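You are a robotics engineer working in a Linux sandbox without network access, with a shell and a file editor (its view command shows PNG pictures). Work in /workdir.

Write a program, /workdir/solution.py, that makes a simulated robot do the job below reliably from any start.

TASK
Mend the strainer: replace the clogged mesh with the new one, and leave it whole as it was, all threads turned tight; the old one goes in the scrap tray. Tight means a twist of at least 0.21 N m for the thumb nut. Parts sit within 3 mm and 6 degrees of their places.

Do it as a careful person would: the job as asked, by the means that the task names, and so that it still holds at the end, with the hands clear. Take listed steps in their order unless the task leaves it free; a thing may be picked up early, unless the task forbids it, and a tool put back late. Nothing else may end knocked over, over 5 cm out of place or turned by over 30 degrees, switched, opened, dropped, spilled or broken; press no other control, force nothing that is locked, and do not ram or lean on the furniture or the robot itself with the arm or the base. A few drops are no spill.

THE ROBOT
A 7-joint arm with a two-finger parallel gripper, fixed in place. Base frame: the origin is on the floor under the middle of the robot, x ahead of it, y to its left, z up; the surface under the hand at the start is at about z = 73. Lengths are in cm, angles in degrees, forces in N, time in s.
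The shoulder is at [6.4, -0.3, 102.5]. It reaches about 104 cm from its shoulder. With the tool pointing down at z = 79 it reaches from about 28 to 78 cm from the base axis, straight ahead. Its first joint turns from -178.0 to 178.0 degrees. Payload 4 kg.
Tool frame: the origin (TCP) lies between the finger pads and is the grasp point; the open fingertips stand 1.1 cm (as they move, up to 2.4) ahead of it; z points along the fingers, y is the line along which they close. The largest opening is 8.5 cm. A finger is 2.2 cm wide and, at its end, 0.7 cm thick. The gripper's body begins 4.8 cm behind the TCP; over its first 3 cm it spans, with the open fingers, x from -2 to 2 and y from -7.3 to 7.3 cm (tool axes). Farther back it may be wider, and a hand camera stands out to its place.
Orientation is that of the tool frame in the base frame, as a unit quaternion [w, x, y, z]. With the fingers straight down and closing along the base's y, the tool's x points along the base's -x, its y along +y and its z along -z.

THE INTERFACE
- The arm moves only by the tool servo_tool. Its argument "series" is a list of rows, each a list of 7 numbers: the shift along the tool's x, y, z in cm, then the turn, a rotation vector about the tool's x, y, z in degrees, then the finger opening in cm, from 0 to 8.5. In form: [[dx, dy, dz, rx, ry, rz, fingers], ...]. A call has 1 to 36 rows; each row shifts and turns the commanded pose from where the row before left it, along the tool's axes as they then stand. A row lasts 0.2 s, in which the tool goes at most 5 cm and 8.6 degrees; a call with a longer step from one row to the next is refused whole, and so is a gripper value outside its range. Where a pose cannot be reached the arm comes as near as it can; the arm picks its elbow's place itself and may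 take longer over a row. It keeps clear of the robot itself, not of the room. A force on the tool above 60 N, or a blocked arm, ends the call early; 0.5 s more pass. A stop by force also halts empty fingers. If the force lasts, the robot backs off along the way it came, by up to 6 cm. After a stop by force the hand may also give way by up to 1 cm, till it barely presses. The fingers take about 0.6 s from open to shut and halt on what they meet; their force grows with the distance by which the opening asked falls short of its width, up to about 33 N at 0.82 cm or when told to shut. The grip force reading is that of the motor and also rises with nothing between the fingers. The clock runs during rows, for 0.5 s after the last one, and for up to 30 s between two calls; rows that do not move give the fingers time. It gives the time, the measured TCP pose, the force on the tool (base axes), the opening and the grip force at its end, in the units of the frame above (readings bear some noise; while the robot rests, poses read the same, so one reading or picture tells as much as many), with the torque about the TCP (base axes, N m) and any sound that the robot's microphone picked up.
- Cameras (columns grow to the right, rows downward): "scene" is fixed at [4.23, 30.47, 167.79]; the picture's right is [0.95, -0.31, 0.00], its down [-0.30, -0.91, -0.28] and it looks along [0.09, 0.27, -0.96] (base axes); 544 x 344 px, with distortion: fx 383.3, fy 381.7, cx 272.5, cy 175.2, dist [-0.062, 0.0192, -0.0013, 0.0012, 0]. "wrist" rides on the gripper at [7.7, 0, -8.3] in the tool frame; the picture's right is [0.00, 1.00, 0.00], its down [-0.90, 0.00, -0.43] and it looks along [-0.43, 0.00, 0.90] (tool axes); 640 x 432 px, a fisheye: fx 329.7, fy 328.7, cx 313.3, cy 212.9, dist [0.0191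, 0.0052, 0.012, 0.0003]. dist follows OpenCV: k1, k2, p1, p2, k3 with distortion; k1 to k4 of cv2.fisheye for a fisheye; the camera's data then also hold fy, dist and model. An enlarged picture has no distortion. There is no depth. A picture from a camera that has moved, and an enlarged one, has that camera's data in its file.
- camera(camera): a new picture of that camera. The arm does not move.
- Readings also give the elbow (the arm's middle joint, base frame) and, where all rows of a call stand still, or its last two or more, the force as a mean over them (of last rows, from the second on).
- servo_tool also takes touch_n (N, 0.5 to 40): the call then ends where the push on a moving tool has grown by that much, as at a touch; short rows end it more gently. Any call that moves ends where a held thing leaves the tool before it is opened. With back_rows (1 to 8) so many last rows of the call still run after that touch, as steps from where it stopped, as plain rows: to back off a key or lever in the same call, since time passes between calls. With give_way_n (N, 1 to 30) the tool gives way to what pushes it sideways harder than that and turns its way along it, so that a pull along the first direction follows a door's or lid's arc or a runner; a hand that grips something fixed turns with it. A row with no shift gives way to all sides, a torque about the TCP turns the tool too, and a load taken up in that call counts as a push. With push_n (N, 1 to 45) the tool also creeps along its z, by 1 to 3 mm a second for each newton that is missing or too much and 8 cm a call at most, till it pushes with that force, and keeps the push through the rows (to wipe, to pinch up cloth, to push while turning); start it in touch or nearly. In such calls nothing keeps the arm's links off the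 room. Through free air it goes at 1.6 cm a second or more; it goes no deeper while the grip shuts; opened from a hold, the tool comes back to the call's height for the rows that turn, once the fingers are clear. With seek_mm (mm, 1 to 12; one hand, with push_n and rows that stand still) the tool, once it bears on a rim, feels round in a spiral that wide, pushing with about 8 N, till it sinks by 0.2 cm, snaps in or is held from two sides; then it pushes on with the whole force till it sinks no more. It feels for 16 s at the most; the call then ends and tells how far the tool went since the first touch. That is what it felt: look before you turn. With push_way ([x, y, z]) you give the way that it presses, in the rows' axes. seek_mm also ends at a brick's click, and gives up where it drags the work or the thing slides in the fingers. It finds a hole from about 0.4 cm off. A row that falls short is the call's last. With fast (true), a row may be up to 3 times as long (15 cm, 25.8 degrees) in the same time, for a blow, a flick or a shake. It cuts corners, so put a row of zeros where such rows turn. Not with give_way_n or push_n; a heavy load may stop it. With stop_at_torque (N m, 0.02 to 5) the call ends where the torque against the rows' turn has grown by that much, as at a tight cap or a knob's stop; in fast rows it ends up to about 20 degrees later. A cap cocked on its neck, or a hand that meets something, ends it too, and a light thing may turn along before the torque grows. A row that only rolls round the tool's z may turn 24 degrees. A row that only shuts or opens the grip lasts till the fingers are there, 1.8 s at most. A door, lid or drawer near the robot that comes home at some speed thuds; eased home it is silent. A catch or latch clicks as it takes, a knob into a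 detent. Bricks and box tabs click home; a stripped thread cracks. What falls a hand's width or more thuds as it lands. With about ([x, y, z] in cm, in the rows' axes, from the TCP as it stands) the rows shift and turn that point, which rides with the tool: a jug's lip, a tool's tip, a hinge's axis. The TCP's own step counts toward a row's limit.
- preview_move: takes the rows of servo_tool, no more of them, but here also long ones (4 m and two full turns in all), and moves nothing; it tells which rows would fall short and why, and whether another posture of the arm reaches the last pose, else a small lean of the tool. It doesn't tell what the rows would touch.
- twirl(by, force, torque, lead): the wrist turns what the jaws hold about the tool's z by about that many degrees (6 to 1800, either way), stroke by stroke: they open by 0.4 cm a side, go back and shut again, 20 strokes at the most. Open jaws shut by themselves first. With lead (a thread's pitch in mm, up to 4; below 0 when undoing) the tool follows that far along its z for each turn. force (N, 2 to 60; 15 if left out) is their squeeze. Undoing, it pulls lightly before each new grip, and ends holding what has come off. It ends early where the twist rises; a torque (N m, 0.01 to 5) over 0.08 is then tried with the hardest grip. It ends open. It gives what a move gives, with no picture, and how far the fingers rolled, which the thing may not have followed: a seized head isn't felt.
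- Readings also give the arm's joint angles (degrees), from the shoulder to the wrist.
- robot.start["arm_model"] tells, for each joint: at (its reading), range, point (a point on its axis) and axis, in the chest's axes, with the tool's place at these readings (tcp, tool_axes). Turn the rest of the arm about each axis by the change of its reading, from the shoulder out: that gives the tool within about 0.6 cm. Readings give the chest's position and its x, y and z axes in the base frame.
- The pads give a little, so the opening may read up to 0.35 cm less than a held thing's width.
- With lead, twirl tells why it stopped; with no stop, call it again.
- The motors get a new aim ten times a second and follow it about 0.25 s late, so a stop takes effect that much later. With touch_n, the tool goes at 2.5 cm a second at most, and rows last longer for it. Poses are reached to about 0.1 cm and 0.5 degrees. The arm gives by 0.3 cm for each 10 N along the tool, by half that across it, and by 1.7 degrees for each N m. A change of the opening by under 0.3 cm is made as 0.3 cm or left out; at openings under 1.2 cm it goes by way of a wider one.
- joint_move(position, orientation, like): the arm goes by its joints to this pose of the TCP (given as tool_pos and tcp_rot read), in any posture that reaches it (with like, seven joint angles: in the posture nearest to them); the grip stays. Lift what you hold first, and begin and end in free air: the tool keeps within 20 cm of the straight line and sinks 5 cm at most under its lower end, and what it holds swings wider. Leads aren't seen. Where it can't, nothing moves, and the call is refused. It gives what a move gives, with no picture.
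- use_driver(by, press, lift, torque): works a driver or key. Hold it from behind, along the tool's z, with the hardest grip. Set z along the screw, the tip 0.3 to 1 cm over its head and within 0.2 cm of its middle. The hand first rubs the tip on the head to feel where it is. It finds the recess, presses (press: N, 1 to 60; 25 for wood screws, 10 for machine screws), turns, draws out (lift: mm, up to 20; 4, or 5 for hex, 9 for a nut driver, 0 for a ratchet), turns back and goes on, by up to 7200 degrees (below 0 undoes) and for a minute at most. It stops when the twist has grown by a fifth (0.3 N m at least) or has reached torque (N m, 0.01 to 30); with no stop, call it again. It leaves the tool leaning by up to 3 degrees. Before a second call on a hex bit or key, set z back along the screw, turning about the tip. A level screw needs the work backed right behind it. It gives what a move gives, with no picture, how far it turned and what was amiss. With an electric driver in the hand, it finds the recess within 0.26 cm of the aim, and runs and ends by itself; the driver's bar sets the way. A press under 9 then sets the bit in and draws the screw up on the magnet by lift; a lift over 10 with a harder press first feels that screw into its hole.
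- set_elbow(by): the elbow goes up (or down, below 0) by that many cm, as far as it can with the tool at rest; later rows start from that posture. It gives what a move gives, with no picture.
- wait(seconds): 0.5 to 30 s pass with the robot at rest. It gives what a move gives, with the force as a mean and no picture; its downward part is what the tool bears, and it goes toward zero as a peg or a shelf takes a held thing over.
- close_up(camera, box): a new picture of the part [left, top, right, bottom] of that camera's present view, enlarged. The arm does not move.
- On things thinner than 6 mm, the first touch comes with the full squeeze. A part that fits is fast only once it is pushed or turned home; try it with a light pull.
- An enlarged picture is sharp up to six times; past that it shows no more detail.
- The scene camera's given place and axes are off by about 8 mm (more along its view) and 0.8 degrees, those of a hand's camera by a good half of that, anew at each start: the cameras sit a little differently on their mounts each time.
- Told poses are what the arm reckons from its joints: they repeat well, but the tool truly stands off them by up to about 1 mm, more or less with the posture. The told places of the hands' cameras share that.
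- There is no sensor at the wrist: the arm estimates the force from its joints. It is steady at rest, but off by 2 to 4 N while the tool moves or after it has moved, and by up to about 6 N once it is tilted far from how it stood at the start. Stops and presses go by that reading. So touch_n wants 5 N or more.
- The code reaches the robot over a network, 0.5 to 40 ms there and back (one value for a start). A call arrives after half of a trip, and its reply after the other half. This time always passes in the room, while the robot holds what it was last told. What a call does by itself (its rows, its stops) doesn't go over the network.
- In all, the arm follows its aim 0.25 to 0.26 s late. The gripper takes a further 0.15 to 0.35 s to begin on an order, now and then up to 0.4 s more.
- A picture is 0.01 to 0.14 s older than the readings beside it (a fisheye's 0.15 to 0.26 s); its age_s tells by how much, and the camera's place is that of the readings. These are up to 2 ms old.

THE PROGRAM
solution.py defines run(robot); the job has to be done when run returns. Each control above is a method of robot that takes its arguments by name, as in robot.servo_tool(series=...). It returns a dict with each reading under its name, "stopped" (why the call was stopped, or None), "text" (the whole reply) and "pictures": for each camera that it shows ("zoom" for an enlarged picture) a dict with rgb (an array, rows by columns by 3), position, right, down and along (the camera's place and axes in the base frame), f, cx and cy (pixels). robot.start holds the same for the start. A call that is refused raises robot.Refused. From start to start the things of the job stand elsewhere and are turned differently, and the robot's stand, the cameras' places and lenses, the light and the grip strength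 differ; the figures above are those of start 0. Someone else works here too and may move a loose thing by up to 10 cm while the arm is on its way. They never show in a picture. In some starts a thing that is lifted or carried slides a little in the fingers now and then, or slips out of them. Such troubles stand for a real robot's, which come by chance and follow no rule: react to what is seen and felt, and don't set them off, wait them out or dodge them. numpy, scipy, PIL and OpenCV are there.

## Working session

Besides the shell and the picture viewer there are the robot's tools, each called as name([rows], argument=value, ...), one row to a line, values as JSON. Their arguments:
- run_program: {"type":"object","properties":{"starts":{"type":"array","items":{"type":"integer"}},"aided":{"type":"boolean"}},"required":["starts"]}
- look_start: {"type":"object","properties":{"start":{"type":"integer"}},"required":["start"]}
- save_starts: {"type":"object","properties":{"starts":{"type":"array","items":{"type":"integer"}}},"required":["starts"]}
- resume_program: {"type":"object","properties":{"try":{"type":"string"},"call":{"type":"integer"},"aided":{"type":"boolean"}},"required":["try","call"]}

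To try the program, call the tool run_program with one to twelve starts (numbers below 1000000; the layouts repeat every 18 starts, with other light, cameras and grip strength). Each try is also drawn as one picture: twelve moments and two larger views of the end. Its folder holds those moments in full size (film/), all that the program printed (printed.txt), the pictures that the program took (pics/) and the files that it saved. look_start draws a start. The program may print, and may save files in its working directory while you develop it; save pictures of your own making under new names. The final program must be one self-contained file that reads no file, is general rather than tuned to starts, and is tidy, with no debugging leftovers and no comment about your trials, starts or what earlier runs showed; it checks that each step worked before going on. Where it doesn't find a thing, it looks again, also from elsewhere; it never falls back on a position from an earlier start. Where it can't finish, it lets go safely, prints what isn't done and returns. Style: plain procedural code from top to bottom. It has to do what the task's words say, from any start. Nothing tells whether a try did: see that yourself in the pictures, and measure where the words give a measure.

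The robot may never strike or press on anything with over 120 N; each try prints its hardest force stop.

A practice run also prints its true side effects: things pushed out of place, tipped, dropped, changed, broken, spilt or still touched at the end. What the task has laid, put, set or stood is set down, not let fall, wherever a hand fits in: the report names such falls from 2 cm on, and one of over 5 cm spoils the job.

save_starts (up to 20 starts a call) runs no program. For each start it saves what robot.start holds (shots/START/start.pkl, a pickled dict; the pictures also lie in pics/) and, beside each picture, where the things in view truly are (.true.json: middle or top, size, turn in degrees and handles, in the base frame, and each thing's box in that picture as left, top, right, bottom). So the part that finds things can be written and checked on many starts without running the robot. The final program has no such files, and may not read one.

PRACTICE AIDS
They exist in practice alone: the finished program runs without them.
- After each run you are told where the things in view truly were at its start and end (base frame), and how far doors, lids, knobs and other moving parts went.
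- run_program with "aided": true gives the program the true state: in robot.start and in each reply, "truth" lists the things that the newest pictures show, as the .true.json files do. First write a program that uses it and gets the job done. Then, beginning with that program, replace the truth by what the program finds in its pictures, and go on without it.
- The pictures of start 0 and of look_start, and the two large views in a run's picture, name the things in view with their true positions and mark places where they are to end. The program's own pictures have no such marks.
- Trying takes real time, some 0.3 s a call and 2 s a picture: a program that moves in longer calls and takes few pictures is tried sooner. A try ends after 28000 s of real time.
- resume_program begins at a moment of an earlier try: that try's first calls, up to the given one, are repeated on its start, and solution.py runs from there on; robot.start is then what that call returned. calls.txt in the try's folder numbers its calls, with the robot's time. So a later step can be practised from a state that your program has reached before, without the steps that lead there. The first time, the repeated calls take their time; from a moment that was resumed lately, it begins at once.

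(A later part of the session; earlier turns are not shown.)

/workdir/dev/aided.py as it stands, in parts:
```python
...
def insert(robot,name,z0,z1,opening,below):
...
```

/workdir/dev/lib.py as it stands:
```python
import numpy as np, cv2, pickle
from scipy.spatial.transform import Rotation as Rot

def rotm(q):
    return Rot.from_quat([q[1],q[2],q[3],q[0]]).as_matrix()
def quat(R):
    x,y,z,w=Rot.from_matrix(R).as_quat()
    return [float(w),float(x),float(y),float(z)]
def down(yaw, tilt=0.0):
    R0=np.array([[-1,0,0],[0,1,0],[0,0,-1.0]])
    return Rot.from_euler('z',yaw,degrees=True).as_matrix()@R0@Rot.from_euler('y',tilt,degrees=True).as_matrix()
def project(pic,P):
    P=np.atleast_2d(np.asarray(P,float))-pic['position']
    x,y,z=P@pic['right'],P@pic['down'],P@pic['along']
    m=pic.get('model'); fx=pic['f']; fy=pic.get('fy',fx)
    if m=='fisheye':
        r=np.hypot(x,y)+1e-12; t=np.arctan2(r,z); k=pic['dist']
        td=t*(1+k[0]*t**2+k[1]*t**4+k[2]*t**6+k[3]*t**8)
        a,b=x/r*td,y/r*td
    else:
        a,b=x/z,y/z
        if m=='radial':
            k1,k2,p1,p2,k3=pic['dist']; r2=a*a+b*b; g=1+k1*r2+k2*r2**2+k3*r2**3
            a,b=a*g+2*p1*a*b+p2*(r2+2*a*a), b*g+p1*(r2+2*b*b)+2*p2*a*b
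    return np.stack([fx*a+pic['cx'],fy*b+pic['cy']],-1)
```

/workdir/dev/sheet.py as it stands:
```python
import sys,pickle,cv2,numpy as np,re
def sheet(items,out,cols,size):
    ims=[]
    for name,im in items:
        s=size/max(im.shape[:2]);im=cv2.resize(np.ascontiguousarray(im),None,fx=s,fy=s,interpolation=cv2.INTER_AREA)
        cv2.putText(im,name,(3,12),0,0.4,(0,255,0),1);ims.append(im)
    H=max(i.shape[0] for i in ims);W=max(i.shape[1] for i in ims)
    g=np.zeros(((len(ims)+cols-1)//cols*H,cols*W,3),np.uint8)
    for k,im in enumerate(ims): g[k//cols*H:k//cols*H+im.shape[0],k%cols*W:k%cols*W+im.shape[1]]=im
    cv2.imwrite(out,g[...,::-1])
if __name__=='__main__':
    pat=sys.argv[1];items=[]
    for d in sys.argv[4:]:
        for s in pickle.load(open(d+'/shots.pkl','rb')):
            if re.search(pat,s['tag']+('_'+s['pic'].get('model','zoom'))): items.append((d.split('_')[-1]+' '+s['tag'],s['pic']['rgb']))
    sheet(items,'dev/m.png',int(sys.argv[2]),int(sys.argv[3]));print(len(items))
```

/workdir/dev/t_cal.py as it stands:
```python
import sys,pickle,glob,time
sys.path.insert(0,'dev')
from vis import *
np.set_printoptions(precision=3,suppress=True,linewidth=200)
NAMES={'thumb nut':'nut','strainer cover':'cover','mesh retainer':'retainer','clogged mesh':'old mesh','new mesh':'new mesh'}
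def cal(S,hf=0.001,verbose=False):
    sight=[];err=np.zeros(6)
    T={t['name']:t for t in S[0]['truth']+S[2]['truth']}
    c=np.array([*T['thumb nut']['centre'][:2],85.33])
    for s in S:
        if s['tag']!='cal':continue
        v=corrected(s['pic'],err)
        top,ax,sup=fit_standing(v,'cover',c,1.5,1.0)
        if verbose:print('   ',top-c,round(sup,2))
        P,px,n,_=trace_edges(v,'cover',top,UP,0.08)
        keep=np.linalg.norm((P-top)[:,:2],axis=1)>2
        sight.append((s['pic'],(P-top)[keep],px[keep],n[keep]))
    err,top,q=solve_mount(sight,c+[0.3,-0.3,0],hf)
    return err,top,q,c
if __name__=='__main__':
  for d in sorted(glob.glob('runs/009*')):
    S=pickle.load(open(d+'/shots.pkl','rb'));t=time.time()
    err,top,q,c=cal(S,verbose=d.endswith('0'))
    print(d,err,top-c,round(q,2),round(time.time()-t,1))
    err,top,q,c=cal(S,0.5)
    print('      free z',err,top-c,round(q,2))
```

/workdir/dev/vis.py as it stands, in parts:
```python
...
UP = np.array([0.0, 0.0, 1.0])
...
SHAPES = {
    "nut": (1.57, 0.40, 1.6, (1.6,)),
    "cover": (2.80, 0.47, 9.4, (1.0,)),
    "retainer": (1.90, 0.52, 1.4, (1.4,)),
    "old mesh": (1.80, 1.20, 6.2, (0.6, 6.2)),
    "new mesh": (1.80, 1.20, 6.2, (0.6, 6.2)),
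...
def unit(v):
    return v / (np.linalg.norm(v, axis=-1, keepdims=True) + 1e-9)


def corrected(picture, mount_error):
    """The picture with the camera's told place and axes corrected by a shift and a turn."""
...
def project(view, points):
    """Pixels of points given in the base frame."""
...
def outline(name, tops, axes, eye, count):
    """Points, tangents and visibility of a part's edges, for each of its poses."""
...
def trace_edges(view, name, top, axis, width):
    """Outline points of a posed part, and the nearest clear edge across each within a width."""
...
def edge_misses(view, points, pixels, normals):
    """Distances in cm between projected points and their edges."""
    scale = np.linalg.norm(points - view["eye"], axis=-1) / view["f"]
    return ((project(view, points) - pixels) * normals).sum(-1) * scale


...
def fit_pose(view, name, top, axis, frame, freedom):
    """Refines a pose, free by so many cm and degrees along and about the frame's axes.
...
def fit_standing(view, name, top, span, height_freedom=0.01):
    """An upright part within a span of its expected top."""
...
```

View /workdir/dev/m.png

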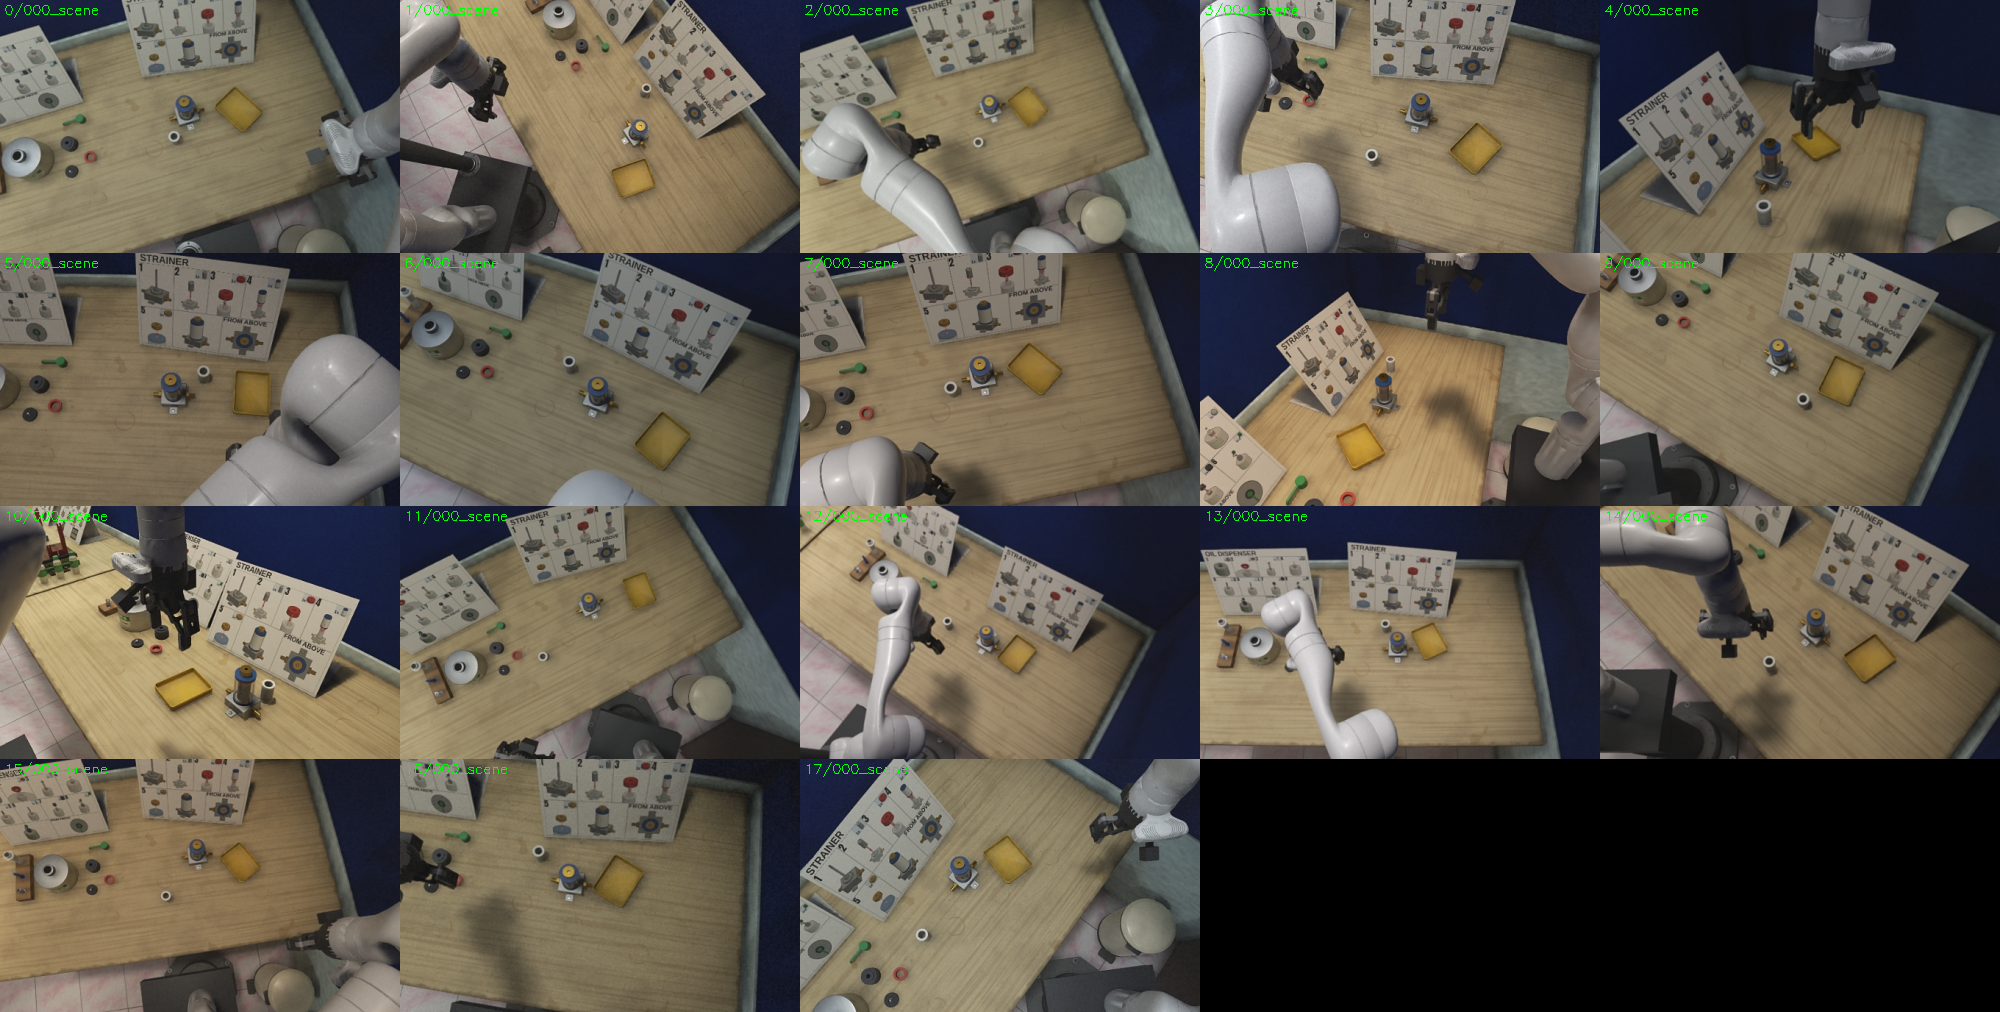

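View /workdir/dev/m1.png

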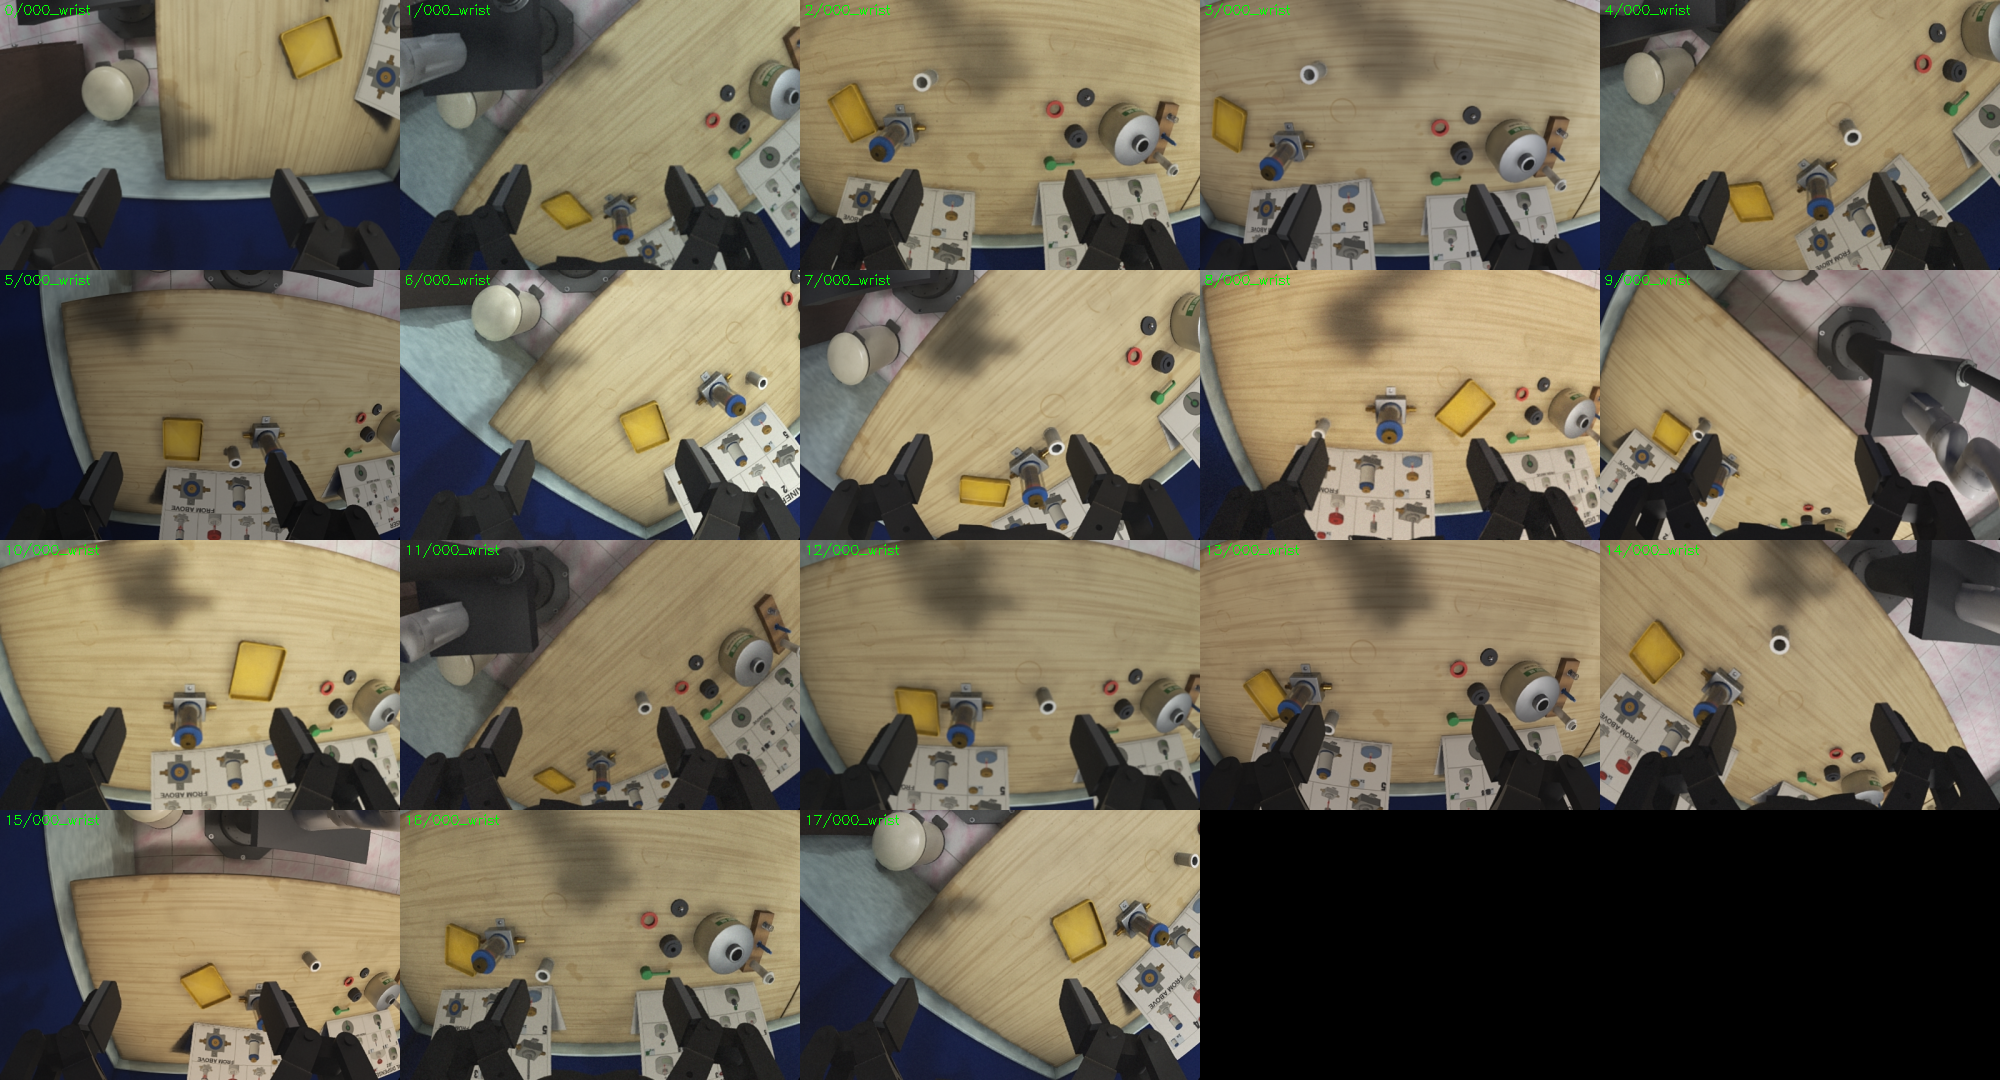

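```bash
cd /workdir && cat > dev/t_near.py <<'E'
import sys,pickle,glob,time
sys.path.insert(0,'dev')
from vis import *
from t_cal import cal,NAMES
from sheet import sheet
from lib import rotm
def draw(v,name,top,axis):
    im=v['rgb'].copy()
    P,T,seen=outline(name,top[None],axis[None],v['eye'],80)
    for p in project(v,P[seen]): cv2.circle(im,(int(p[0]*16),int(p[1]*16)),24,(0,255,0),-1,cv2.LINE_AA,4)
    return im
def truth_top(s,tn):
    for t in s['truth']:
        if t['name']==tn: return np.array([*t['centre'][:2],t['foot_top_z'][1]])
if __name__=='__main__':
  items=[]
  for d in sorted(glob.glob('runs/009*')):
    S=pickle.load(open(d+'/shots.pkl','rb'))
    err,top,q,c=cal(S)
    print(d,err)
    for s in S:
        k,_,tn=s['tag'].partition(' ')
        if k not in('near','grip','held','ins','down'):continue
        name=NAMES[tn];tt=truth_top(s,tn)
        if tt is None: continue
        v=corrected(s['pic'],err);R=rotm(s['rot'])
        if k=='near':
            t,a,sup=fit_standing(v,name,tt,0.6)
        else:
            t,a,sup=fit_standing(v,name,tt,0.3)
            t,a,sup=fit_pose(v,name,t,UP,R,np.array([.5,.1,.5,.01,8,0]))
        print('  %-5s%-9s'%(k,name),'err(tool)',R.T@(t-tt),'inhand',R.T@(t-s['p']),'tilt %.1f'%np.degrees(np.arcsin((R.T@a)[0])),'sup %.2f'%sup)
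        if d[-1] in '03' and k in('near','held'):items.append((k+name,draw(v,name,t,a)))
  sheet(items[:24],'dev/m.png',6,330)
E
python dev/t_near.py | head -120
```

```text
runs/009_start0 [ 0.093  0.148  1.145  0.052 -0.12  -0.079]
  grip nut       err(tool) [ 0.068 -0.026 -0.018] inhand [ 0.061 -0.091  2.632] tilt -0.2 sup 0.86
runs/009_start1 [ 0.005  0.047 -0.288 -0.32  -0.29   0.032]
  grip nut       err(tool) [ 0.093 -0.009  0.097] inhand [0.027 0.004 1.107] tilt -0.3 sup 0.77
  held nut       err(tool) [ 0.024 -0.051  0.073] inhand [-0.025  0.018  1.113] tilt -0.2 sup 0.86
  down nut       err(tool) [ 0.062 -0.021  0.053] inhand [0.027 0.046 1.073] tilt -0.6 sup 0.81
  near cover     err(tool) [-0.063 -0.05   0.001] inhand [-0.055 -0.029  3.961] tilt -0.0 sup 0.90
  grip cover     err(tool) [-0.063  0.022  0.15 ] inhand [-0.055  0.043 -0.29 ] tilt -0.1 sup 0.86
  held cover     err(tool) [-0.108 -0.023  0.162] inhand [-0.055  0.052 -0.278] tilt -0.0 sup 0.93
  down cover     err(tool) [-0.082 -0.032  0.093] inhand [-0.067  0.052 -0.297] tilt -0.0 sup 0.95
  near retainer  err(tool) [-0.006 -0.038  0.003] inhand [ 0.008 -0.017  3.973] tilt -0.1 sup 0.92
  grip retainer  err(tool) [-0.074  0.003  0.131] inhand [-0.037 -0.002  1.271] tilt -0.3 sup 0.82
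  held retainer  err(tool) [-0.108 -0.03   0.146] inhand [-0.061  0.029  1.286] tilt -0.3 sup 0.85
  down retainer  err(tool) [-0.089  0.004  0.204] inhand [-0.079  0.01   1.274] tilt -0.2 sup 0.87
  near old mesh  err(tool) [ 0.004 -0.035  0.003] inhand [ 0.044 -0.103  3.943] tilt -0.1 sup 0.85
  grip old mesh  err(tool) [-0.06  -0.095  0.088] inhand [-0.091 -0.002  0.118] tilt 0.1 sup 0.67
  held old mesh  err(tool) [-0.049 -0.005  0.118] inhand [-0.098  0.004  0.108] tilt -0.0 sup 0.64
  down old mesh  err(tool) [ 0.004 -0.063  0.162] inhand [-0.102  0.051  0.082] tilt 0.1 sup 0.68
  near new mesh  err(tool) [-0.146  0.016  0.   ] inhand [10.125  6.451  3.991] tilt -0.0 sup 0.30
  near new mesh  err(tool) [-0.142 -0.011  0.004] inhand [5.906 6.143 3.923] tilt -0.3 sup 0.72
  near new mesh  err(tool) [-0.168 -0.035  0.003] inhand [5.924 6.081 3.961] tilt -0.1 sup 0.66
  grip new mesh  err(tool) [-0.217 -0.216 -0.003] inhand [5.891 5.935 0.05 ] tilt -0.1 sup 0.00
runs/009_start2 [ 0.229 -0.048  0.35  -0.027  0.144 -0.093]
  grip nut       err(tool) [ 0.04  -0.117  0.16 ] inhand [0.028 0.026 0.99 ] tilt 0.2 sup 0.77
  held nut       err(tool) [-0.027 -0.146  0.167] inhand [ 0.032 -0.006  1.016] tilt 0.2 sup 0.78
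  down nut       err(tool) [ 0.001 -0.028  0.209] inhand [-0.088 -0.013  1.129] tilt 2.1 sup 0.74
  near cover     err(tool) [0.005 0.121 0.001] inhand [0.037 0.146 3.991] tilt -0.2 sup 0.92
  grip cover     err(tool) [0.001 0.13  0.108] inhand [-0.015 -0.002 -0.352] tilt -0.3 sup 0.80
  held cover     err(tool) [-0.048  0.145  0.139] inhand [-0.029 -0.024 -0.301] tilt -0.1 sup 0.90
  down cover     err(tool) [-0.122  0.143  0.111] inhand [-0.026  0.021 -0.339] tilt -0.3 sup 0.90
  near retainer  err(tool) [0.014 0.079 0.003] inhand [0.025 0.118 3.973] tilt 0.2 sup 0.94
  grip retainer  err(tool) [-0.016  0.112  0.144] inhand [-0.025  0.     1.324] tilt 0.1 sup 0.79
  held retainer  err(tool) [-0.037  0.144  0.12 ] inhand [-0.035  0.005  1.32 ] tilt 0.3 sup 0.82
  down retainer  err(tool) [-0.182  0.045  0.119] inhand [-0.044  0.009  1.339] tilt 0.3 sup 0.81
  near old mesh  err(tool) [0.054 0.132 0.003] inhand [0.043 0.151 4.053] tilt 0.1 sup 0.78
  grip old mesh  err(tool) [-0.045  0.123  0.175] inhand [-0.094  0.036  0.085] tilt -0.0 sup 0.62
  held old mesh  err(tool) [-0.026  0.087  0.149] inhand [-0.056  0.003  0.089] tilt -0.0 sup 0.64
  down old mesh  err(tool) [-0.04   0.114  0.137] inhand [-0.037  0.051  0.077] tilt -0.1 sup 0.63
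  near new mesh  err(tool) [ 0.065 -0.022  0.003] inhand [ 0.03  -0.078  4.023] tilt -0.0 sup 0.77
  grip new mesh  err(tool) [ 0.124 -0.059  0.083] inhand [0.009 0.011 0.093] tilt 0.1 sup 0.64
  held new mesh  err(tool) [0.142 0.009 0.079] inhand [0.011 0.    0.089] tilt 0.1 sup 0.69
  ins  new mesh  err(tool) [-0.106  0.027  0.056] inhand [ 0.009 -0.011  0.126] tilt -0.0 sup 0.71
  near retainer  err(tool) [-0.03   0.096  0.003] inhand [-0.122  0.134  4.194] tilt -0.3 sup 0.96
  grip retainer  err(tool) [-0.169  0.039  0.16 ] inhand [-0.199  0.015  1.49 ] tilt 0.3 sup 0.79
  held retainer  err(tool) [-0.172  0.083  0.174] inhand [-0.203 -0.005  1.474] tilt 0.1 sup 0.79
  ins  retainer  err(tool) [-0.115  0.076  0.124] inhand [-0.199  0.004  1.494] tilt -0.0 sup 0.82
  near cover     err(tool) [-0.178  0.024 -0.   ] inhand [-0.364  0.143  4.16 ] tilt 0.1 sup 0.99
  grip cover     err(tool) [-0.083 -0.002  0.126] inhand [-0.365 -0.008 -0.145] tilt 0.5 sup 0.92
  held cover     err(tool) [-0.102  0.053  0.165] inhand [-0.375 -0.011 -0.115] tilt 0.4 sup 0.94
  ins  cover     err(tool) [-0.18  -0.025  0.108] inhand [-0.38   0.    -0.101] tilt 0.3 sup 0.92
  near nut       err(tool) [ 0.012 -0.013  0.   ] inhand [-7.283 -2.382  4.02 ] tilt -0.2 sup 0.36
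  near nut       err(tool) [-0.07   0.023  0.   ] inhand [-0.235  0.1    3.98 ] tilt 0.0 sup 0.88
  grip nut       err(tool) [0.011 0.042 0.022] inhand [-0.175  0.001  1.052] tilt -0.4 sup 0.83
  held nut       err(tool) [-0.051  0.058  0.026] inhand [-0.157  0.012  1.036] tilt -0.5 sup 0.80
  ins  nut       err(tool) [-0.068  0.046 -0.017] inhand [-0.162  0.016  1.063] tilt -0.5 sup 0.79
runs/009_start3 [ 0.222 -0.78   0.884 -0.2    0.223  0.287]
  grip nut       err(tool) [ 0.026  0.01  -0.017] inhand [-0.02  -0.064  2.402] tilt -0.8 sup 0.86
runs/009_start4 [-0.085 -0.228  0.264 -0.168 -0.288 -0.458]
  grip nut       err(tool) [-0.071  0.021  0.138] inhand [-0.176 -0.01   0.939] tilt 0.3 sup 0.82
  held nut       err(tool) [-0.019  0.052  0.092] inhand [-0.138  0.022  0.873] tilt -0.2 sup 0.80
  down nut       err(tool) [ 0.065  0.032 -0.021] inhand [-0.027  0.001  0.799] tilt -1.0 sup 0.78
  near cover     err(tool) [ 0.045 -0.026  0.005] inhand [0.028 0.003 3.875] tilt 0.2 sup 0.87
  grip cover     err(tool) [-0.036 -0.013  0.04 ] inhand [-0.015 -0.009 -0.31 ] tilt 0.2 sup 0.85
runs/009_start5 [ 0.237 -0.642  0.643  0.225 -0.052  0.23 ]
  grip nut       err(tool) [ 0.007 -0.036  0.014] inhand [0.006 0.026 1.064] tilt -0.4 sup 0.78
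  held nut       err(tool) [ 0.087  0.006 -0.026] inhand [0.059 0.007 1.024] tilt -0.5 sup 0.80
  down nut       err(tool) [-0.048  0.013  0.05 ] inhand [-0.077  0.015  1.1  ] tilt 0.4 sup 0.81
  near cover     err(tool) [0.008 0.01  0.001] inhand [-0.021 -0.056  4.001] tilt -0.0 sup 0.91
  grip cover     err(tool) [-0.037  0.018  0.16 ] inhand [-0.038 -0.019 -0.24 ] tilt 0.1 sup 0.81
  held cover     err(tool) [-0.045  0.028  0.114] inhand [-0.031 -0.011 -0.246] tilt 0.2 sup 0.87
  down cover     err(tool) [-0.025  0.029  0.121] inhand [-0.013  0.001 -0.249] tilt 0.2 sup 0.88
  near retainer  err(tool) [0.035 0.002 0.004] inhand [ 0.017 -0.019  3.934] tilt -0.2 sup 0.93
  grip retainer  err(tool) [-0.063  0.016  0.139] inhand [-0.087 -0.026  1.289] tilt -0.0 sup 0.84
  held retainer  err(tool) [-0.076  0.02   0.136] inhand [-0.091 -0.001  1.286] tilt -0.0 sup 0.83
  down retainer  err(tool) [-0.107 -0.023  0.162] inhand [-0.119 -0.007  1.292] tilt -0.0 sup 0.86
  near old mesh  err(tool) [0.034 0.021 0.003] inhand [0.046 0.002 3.973] tilt 0.0 sup 0.80
  grip old mesh  err(tool) [-0.047 -0.028  0.092] inhand [-0.088 -0.01   0.082] tilt 0.1 sup 0.71
  held old mesh  err(tool) [0.017 0.004 0.076] inhand [-0.032 -0.009  0.046] tilt 0.1 sup 0.71
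  down old mesh  err(tool) [-0.098 -0.019  0.097] inhand [-0.059 -0.036  0.047] tilt 0.0 sup 0.68
  near new mesh  err(tool) [ 0.765 -0.334  0.002] inhand [-0.581  6.497  3.933] tilt 0.1 sup 0.15
  near new mesh  err(tool) [-0.048 -0.047  0.003] inhand [-0.043 -0.114  4.013] tilt -0.0 sup 0.85
  grip new mesh  err(tool) [-0.075  0.043  0.091] inhand [-0.091  0.001  0.151] tilt 0.2 sup 0.68
  held new mesh  err(tool) [-0.05   0.047  0.071] inhand [-0.06  -0.002  0.131] tilt 0.1 sup 0.65
  ins  new mesh  err(tool) [-0.067 -0.004  0.184] inhand [-0.178 -0.01   0.144] tilt -0.9 sup 0.75
  near retainer  err(tool) [-0.003  0.04   0.003] inhand [0.083 0.002 4.183] tilt 0.1 sup 0.96
  grip retainer  err(tool) [-0.117  0.026  0.139] inhand [-0.003 -0.007  1.509] tilt 0.3 sup 0.84
  held retainer  err(tool) [-0.106 -0.007  0.099] inhand [-0.005 -0.023  1.499] tilt 0.2 sup 0.86
  ins  retainer  err(tool) [-0.05 -0.01  0.14] inhand [-0.003 -0.024  1.5  ] tilt 0.0 sup 0.86
  near cover     err(tool) [-0.036  0.077 -0.   ] inhand [0.05  0.152 4.08 ] tilt -0.0 sup 0.99
  grip cover     err(tool) [-0.066 -0.051  0.139] inhand [ 0.06   0.01  -0.171] tilt 0.1 sup 0.89
  held cover     err(tool) [-0.073  0.034  0.055] inhand [ 0.058 -0.    -0.175] tilt 0.1 sup 0.88
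  ins  cover     err(tool) [-0.024 -0.045  0.145] inhand [ 0.048 -0.035  0.555] tilt 0.2 sup 0.91
  near nut       err(tool) [-0.047 -0.037 -0.   ] inhand [-0.098 -0.026  4.01 ] tilt -0.1 sup 0.89
  grip nut       err(tool) [-0.01  -0.076  0.055] inhand [-0.081 -0.026  1.086] tilt 0.4 sup 0.83
  held nut       err(tool) [-0.009 -0.05   0.066] inhand [-0.088  0.022  1.066] tilt 0.0 sup 0.79
  ins  nut       err(tool) [-0.001 -0.023  0.083] inhand [-0.093 -0.035  1.083] tilt 0.1 sup 0.75Traceback (most recent call last):
  File "/workdir/dev/t_near.py", line 34, in <module>
    sheet(items[:24],'dev/m.png',6,330)
    ~~~~~^^^^^^^^^^^^^^^^^^^^^^^^^^^^^^
  File "/workdir/dev/sheet.py", line 7, in sheet
    H=max(i.shape[0] for i in ims);W=max(i.shape[1] for i in ims)
ValueError: max() iterable argument is empty
```

View /workdir/dev/m.png

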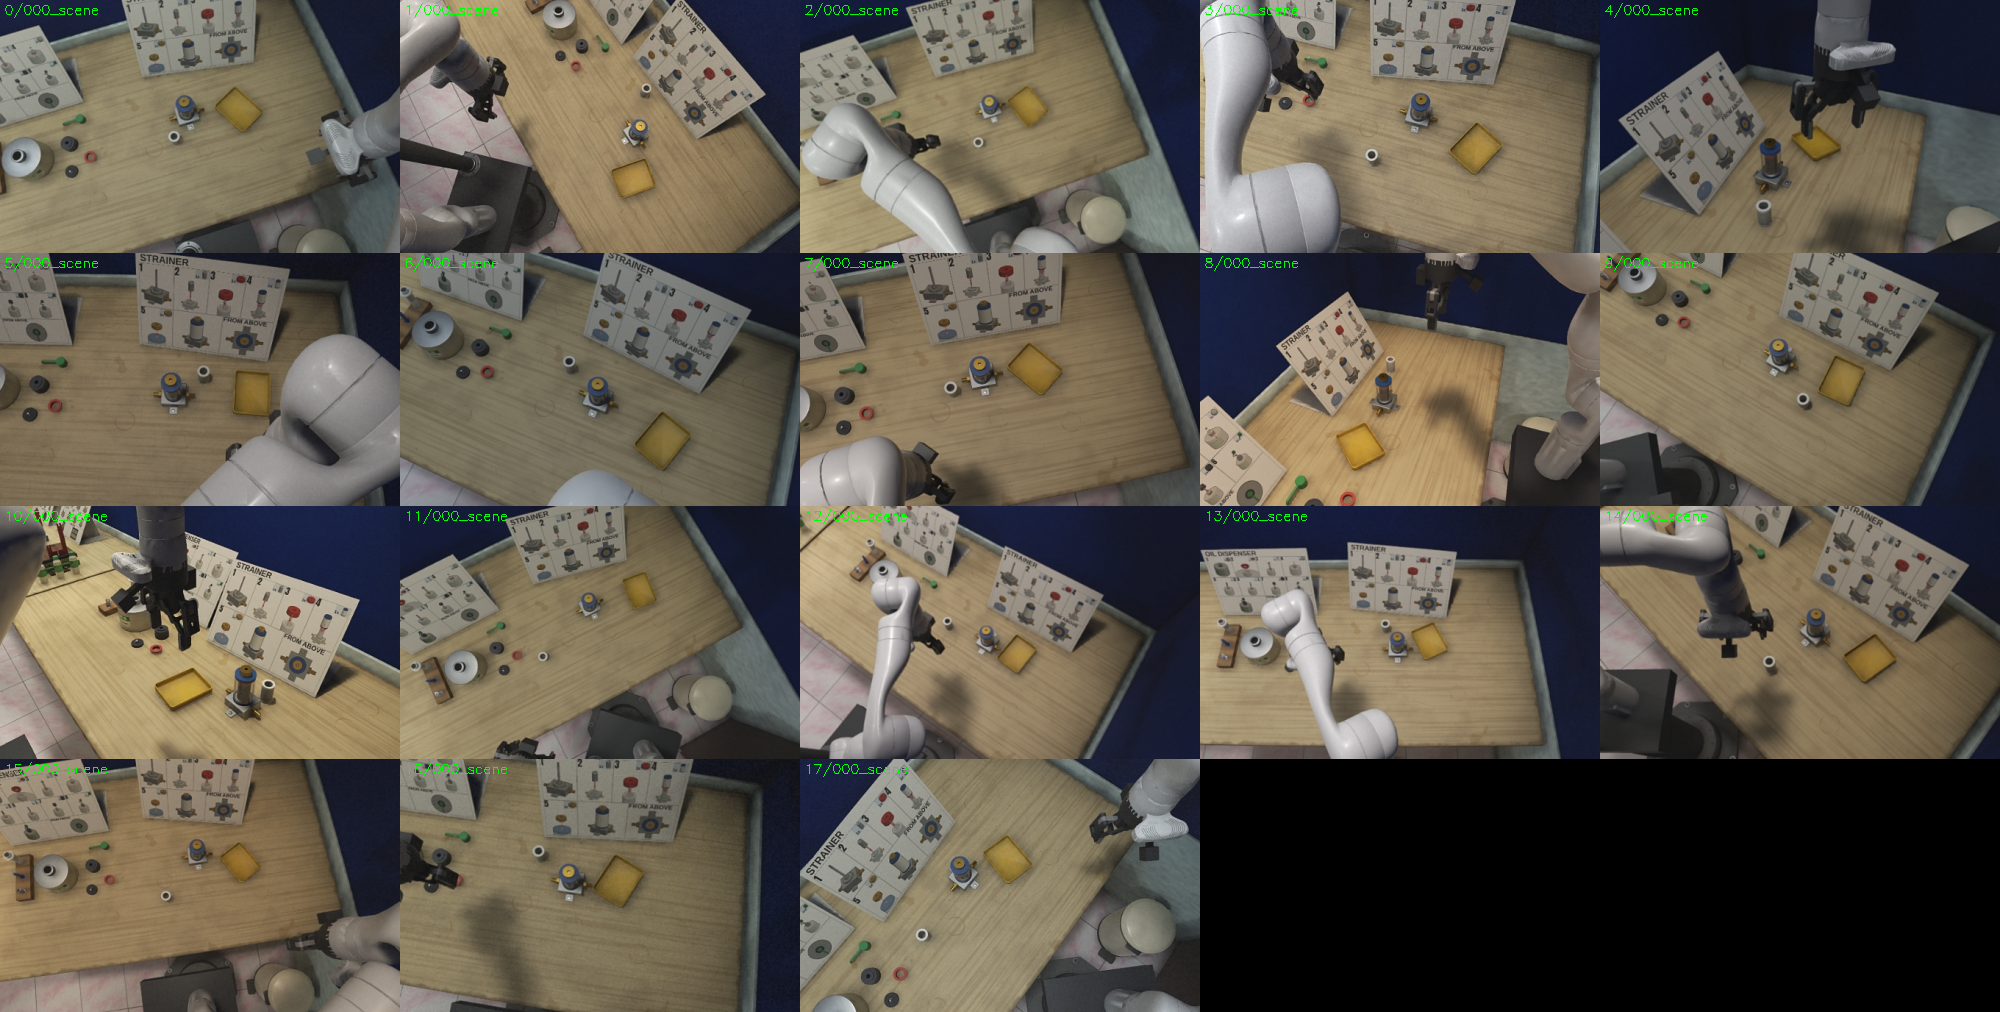

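```bash
cd /workdir && cat > dev/t_near2.py <<'E'
import sys,pickle,glob,time,collections
sys.path.insert(0,'dev')
import vis
from vis import *
from t_cal import cal,NAMES
from t_near import draw,truth_top
from sheet import sheet
from lib import rotm
vis.SHAPES.update({"nut": (1.56, 0.40, 1.6, (1.6,)),
    "cover": (2.78, 0.47, 9.4, (1.0,)),
    "retainer": (1.88, 0.52, 1.4, (1.4,)),
    "old mesh": (1.79, 1.20, 6.2, (0.6, 6.2)),
    "new mesh": (1.79, 1.20, 6.2, (0.6, 6.2))})
items=[];E=collections.defaultdict(list);RR=collections.defaultdict(list)
for d in sorted(glob.glob('runs/009*')):
    S=pickle.load(open(d+'/shots.pkl','rb'))
    err,top,q,c=cal(S)
    print(d,err,top-c,q)
    for s in S:
        k,_,tn=s['tag'].partition(' ')
        if k not in('near','grip','held','ins','down'):continue
        name=NAMES[tn];tt=truth_top(s,tn)
        if tt is None: continue
        v=corrected(s['pic'],err);R=rotm(s['rot'])
        if k=='near':
            t,a,sup=fit_standing(v,name,tt,0.6)
        else:
            t,a,sup=fit_standing(v,name,tt,0.3)
            t,a,sup=fit_pose(v,name,t,UP,R,np.array([.5,.1,.5,.01,8,0]))
        if sup>0.6:
            E[name,k=='near'].append(np.r_[R.T@(t-tt),sup])
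            P,px,n,_=trace_edges(v,name,t,a,0.12)
            loc=P-t;dep=-(loc@a);rad=loc+dep[:,None]*a
            out=((project(v,P+0.05*unit(rad))-project(v,P))*n).sum(1)
            m=-edge_misses(v,P,px,n)*np.sign(out)
            r=np.linalg.norm(rad,axis=1)
            for key in set(zip(r.round(2),dep.round(1))):
                sel=(abs(r-key[0])<0.01)&(abs(dep-key[1])<0.06)
                if sel.sum()>8: RR[name,key].append(np.median(m[sel]))
        if d[-1] in '25' and k in('near','held') and sup>0.5:items.append((k+name,draw(v,name,t,a)))
for k in sorted(E): print(k,len(E[k]),np.mean(E[k],0),np.std(E[k],0))
for k in sorted(RR): print(k,len(RR[k]),np.round([np.mean(RR[k]),np.std(RR[k])],3))
sheet(items[:18],'dev/m.png',6,330)
E
python dev/t_near2.py
```

```text
runs/009_start0 [ 0.092  0.187  1.253  0.184 -0.112 -0.101] [-0.022  0.021  0.   ] 0.871824480369515
runs/009_start1 [-0.006  0.095 -0.178 -0.173 -0.248 -0.044] [-0.016 -0.06  -0.   ] 0.94136460554371
runs/009_start2 [ 0.228  0.002  0.463  0.134  0.145 -0.084] [ 0.014 -0.105  0.   ] 0.946524064171123
runs/009_start3 [ 0.239 -0.72   0.986 -0.012  0.143  0.388] [0.013 0.008 0.   ] 0.8202247191011236
runs/009_start4 [-0.078 -0.178  0.376 -0.01  -0.306 -0.41 ] [ 0.    -0.004  0.   ] 0.9294871794871795
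runs/009_start5 [ 0.23  -0.587  0.749  0.391 -0.033  0.197] [0.018 0.012 0.   ] 0.9757975797579758
('cover', False) 16 [-0.085  0.026  0.165  0.875] [0.043 0.062 0.035 0.042]
('cover', True) 6 [-0.035  0.026  0.002  0.899] [0.069 0.057 0.001 0.104]
('new mesh', False) 6 [-0.042  0.011  0.156  0.721] [0.099 0.035 0.042 0.044]
('new mesh', True) 4 [-0.091 -0.051  0.003  0.766] [0.106 0.023 0.    0.074]
('nut', False) 20 [-0.001 -0.015  0.091  0.797] [0.052 0.053 0.071 0.038]
('nut', True) 2 [-0.054 -0.007  0.001  0.885] [0.011 0.029 0.    0.003]
('old mesh', False) 9 [-0.075  0.013  0.183  0.689] [0.032 0.073 0.036 0.028]
('old mesh', True) 3 [0.028 0.038 0.003 0.786] [0.021 0.068 0.    0.031]
('retainer', False) 15 [-0.096  0.033  0.157  0.843] [0.048 0.048 0.023 0.026]
('retainer', True) 5 [0.008 0.036 0.003 0.949] [0.021 0.048 0.    0.014]
('cover', (np.float64(0.47), np.float64(0.0))) 22 [-0.006  0.015]
('cover', (np.float64(2.78), np.float64(-0.0))) 22 [-0.001  0.006]
('cover', (np.float64(2.78), np.float64(1.0))) 22 [-0.033  0.005]
('new mesh', (np.float64(1.2), np.float64(-0.0))) 10 [0.009 0.016]
('new mesh', (np.float64(1.79), np.float64(0.0))) 10 [-0.011  0.006]
('new mesh', (np.float64(1.79), np.float64(0.6))) 10 [0.048 0.013]
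('new mesh', (np.float64(1.79), np.float64(6.2))) 10 [-0.018  0.03 ]
('nut', (np.float64(0.4), np.float64(-0.0))) 22 [0.024 0.005]
('nut', (np.float64(1.56), np.float64(-0.0))) 22 [-0.003  0.003]
('nut', (np.float64(1.56), np.float64(1.6))) 20 [0.005 0.029]
('old mesh', (np.float64(1.2), np.float64(-0.0))) 12 [0.013 0.013]
('old mesh', (np.float64(1.79), np.float64(-0.0))) 12 [-0.01   0.007]
('old mesh', (np.float64(1.79), np.float64(0.6))) 12 [0.042 0.008]
('old mesh', (np.float64(1.79), np.float64(6.2))) 12 [-0.001  0.009]
('retainer', (np.float64(0.52), np.float64(0.0))) 20 [0.019 0.007]
('retainer', (np.float64(1.88), np.float64(0.0))) 20 [-0.004  0.007]
('retainer', (np.float64(1.88), np.float64(1.4))) 20 [-0.     0.007]
```

View /workdir/dev/m.png

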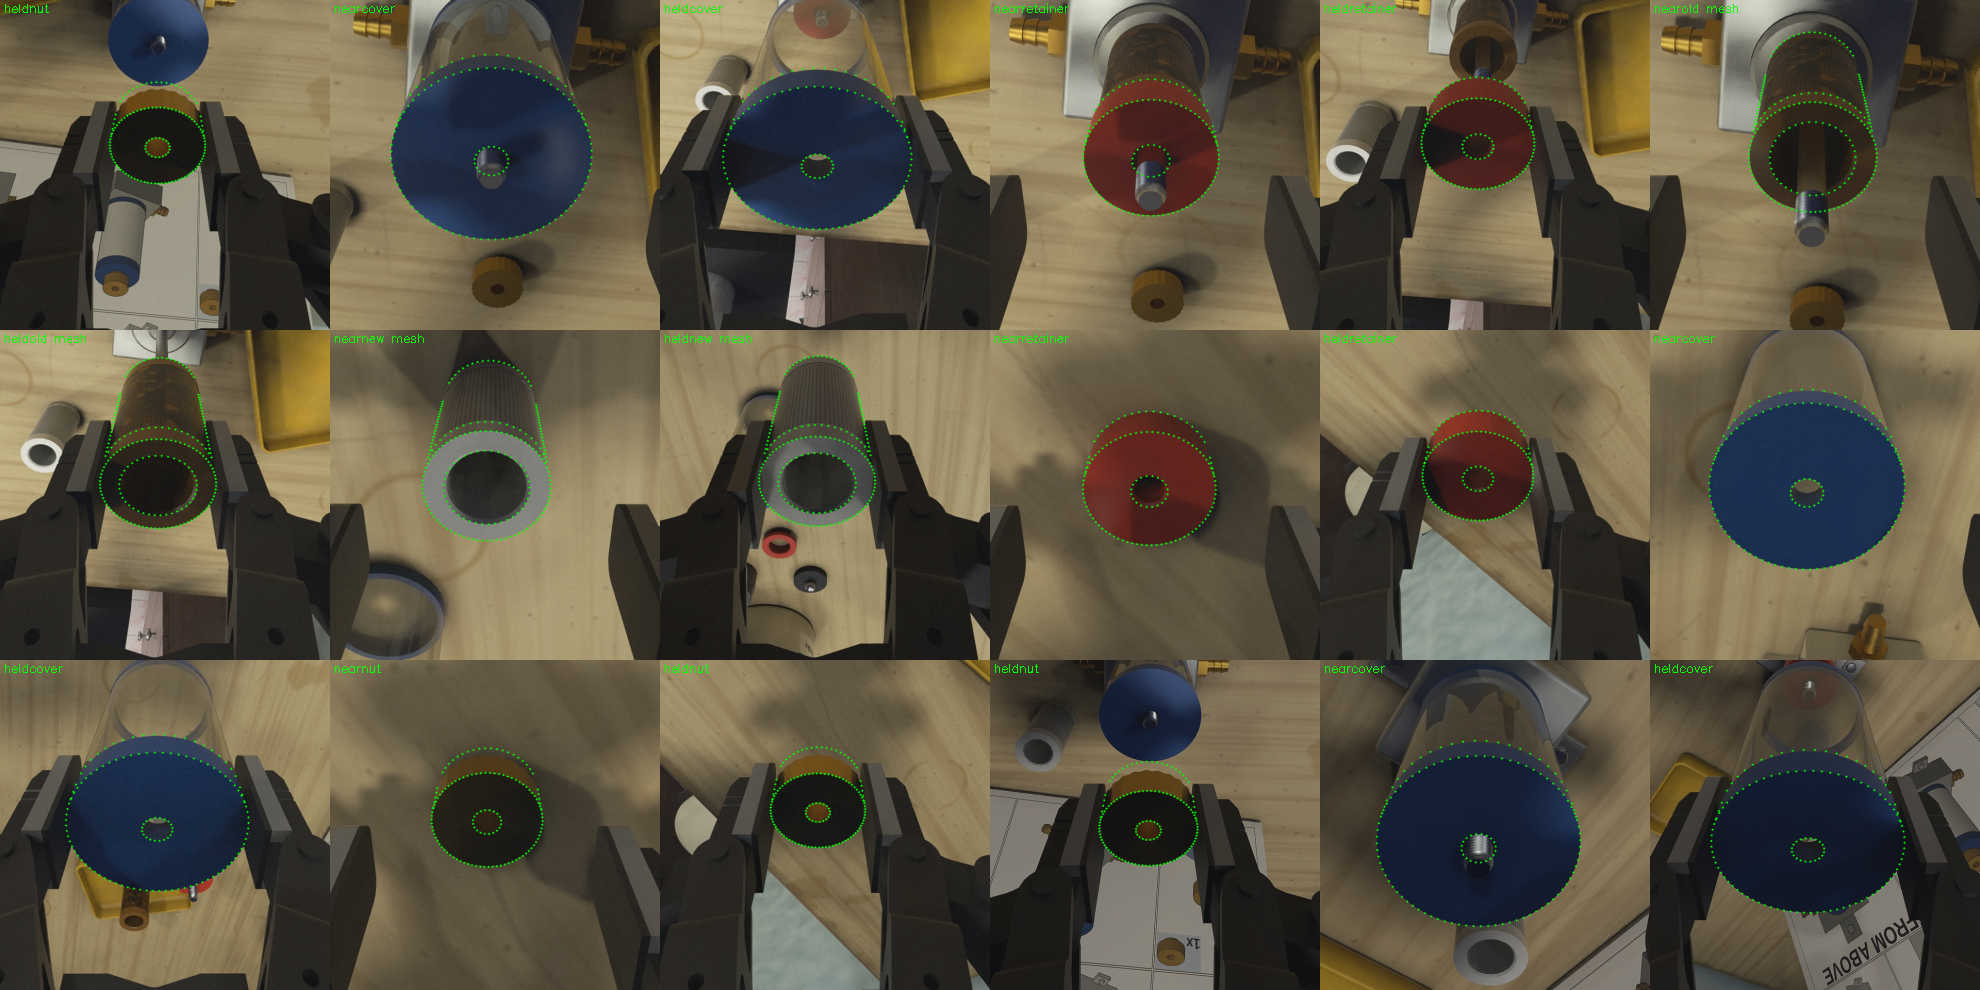

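```bash
cd /workdir && cat > dev/t_near3.py <<'E'
import sys,pickle,glob,time,collections,copy
sys.path.insert(0,'dev')
import vis
from vis import *
from t_cal import cal,NAMES
from t_near import draw,truth_top
from lib import rotm
vis.SHAPES.update({"nut": (1.57, 0.42, 1.6, (1.2,)),
    "cover": (2.8, 0.47, 9.4, (0.95,)),
    "retainer": (1.9, 0.54, 1.4, (1.4,)),
    "old mesh": (1.8, 1.22, 6.2, (0.7, 6.2)),
    "new mesh": (1.8, 1.22, 6.2, (0.7, 6.2))})
for k0 in (1.0,1.012,1.025):
  E=collections.defaultdict(list);Q=[];D=[]
  for d in sorted(glob.glob('runs/009*')):
    S=pickle.load(open(d+'/shots.pkl','rb'))
    if k0==1 and d[-1]=='0': print({k:v for k,v in S[3]['pic'].items() if k!='rgb'},S[3]['pic']['rgb'].shape)
    for s in S:
        if 'model' not in s['pic']:
            s['pic']['f']*=k0
            if 'fy' in s['pic']: s['pic']['fy']*=k0
    err,top,q,c=cal(S);Q.append(q);D.append(err[2])
    for s in S:
        k,_,tn=s['tag'].partition(' ')
        if k not in('grip','held'):continue
        name=NAMES[tn];tt=truth_top(s,tn)
        if tt is None: continue
        v=corrected(s['pic'],err);R=rotm(s['rot'])
        t,a,sup=fit_standing(v,name,tt,0.3)
        t,a,sup=fit_pose(v,name,t,UP,R,np.array([.5,.1,.5,.01,8,0]))
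        if sup>0.6: E[name].append(np.r_[R.T@(t-tt),sup])
  print(k0,np.round(Q,3),np.round(D,2))
  for k in sorted(E): print('  ',k,len(E[k]),np.mean(E[k],0),np.std(E[k],0))
E
python dev/t_near3.py
```

```text
{'position': array([  7.01,  66.74, 108.25]), 'right': array([ 1.   , -0.015, -0.   ]), 'down': array([-0.013, -0.902,  0.431]), 'along': array([-0.006, -0.431, -0.902]), 'f': 1611.3, 'cx': 315.9, 'cy': 747.1, 'age_s': 0.172} (640, 640, 3)
1.0 [0.895 0.964 0.958 0.916 0.947 0.981] [ 1.15 -0.28  0.36  0.88  0.27  0.65]
   cover 11 [-0.058  0.031  0.12   0.918] [0.03  0.058 0.041 0.032]
   new mesh 4 [0.018 0.012 0.091 0.778] [0.099 0.042 0.007 0.036]
   nut 14 [-0.086 -0.023  0.168  0.912] [0.051 0.059 0.045 0.026]
   old mesh 6 [-0.063  0.016  0.132  0.76 ] [0.026 0.067 0.035 0.043]
   retainer 10 [-0.1    0.041  0.142  0.846] [0.048 0.052 0.018 0.027]
1.012 [0.898 0.97  0.956 0.935 0.948 0.978] [ 0.95 -0.49  0.14  0.67  0.06  0.44]
   cover 11 [-0.03   0.032  0.043  0.918] [0.031 0.058 0.041 0.035]
   new mesh 4 [0.038 0.013 0.025 0.783] [0.098 0.042 0.007 0.037]
   nut 14 [-0.066 -0.022  0.109  0.912] [0.049 0.059 0.043 0.031]
   old mesh 6 [-0.045  0.015  0.068  0.76 ] [0.029 0.067 0.034 0.043]
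   retainer 10 [-0.08   0.042  0.084  0.846] [0.049 0.052 0.019 0.022]
1.025 [0.957 0.882 0.957 0.923 0.942 0.979] [ 0.74 -0.74 -0.09  0.44 -0.17  0.22]
   cover 11 [ 0.003  0.032 -0.041  0.92 ] [0.03  0.058 0.04  0.037]
   new mesh 4 [ 0.056  0.014 -0.043  0.776] [0.098 0.042 0.007 0.038]
   nut 14 [-0.045 -0.022  0.048  0.916] [0.051 0.059 0.04  0.029]
   old mesh 6 [-0.022  0.014 -0.003  0.768] [0.027 0.068 0.033 0.037]
   retainer 10 [-0.056  0.041  0.019  0.847] [0.049 0.052 0.02  0.022]
```

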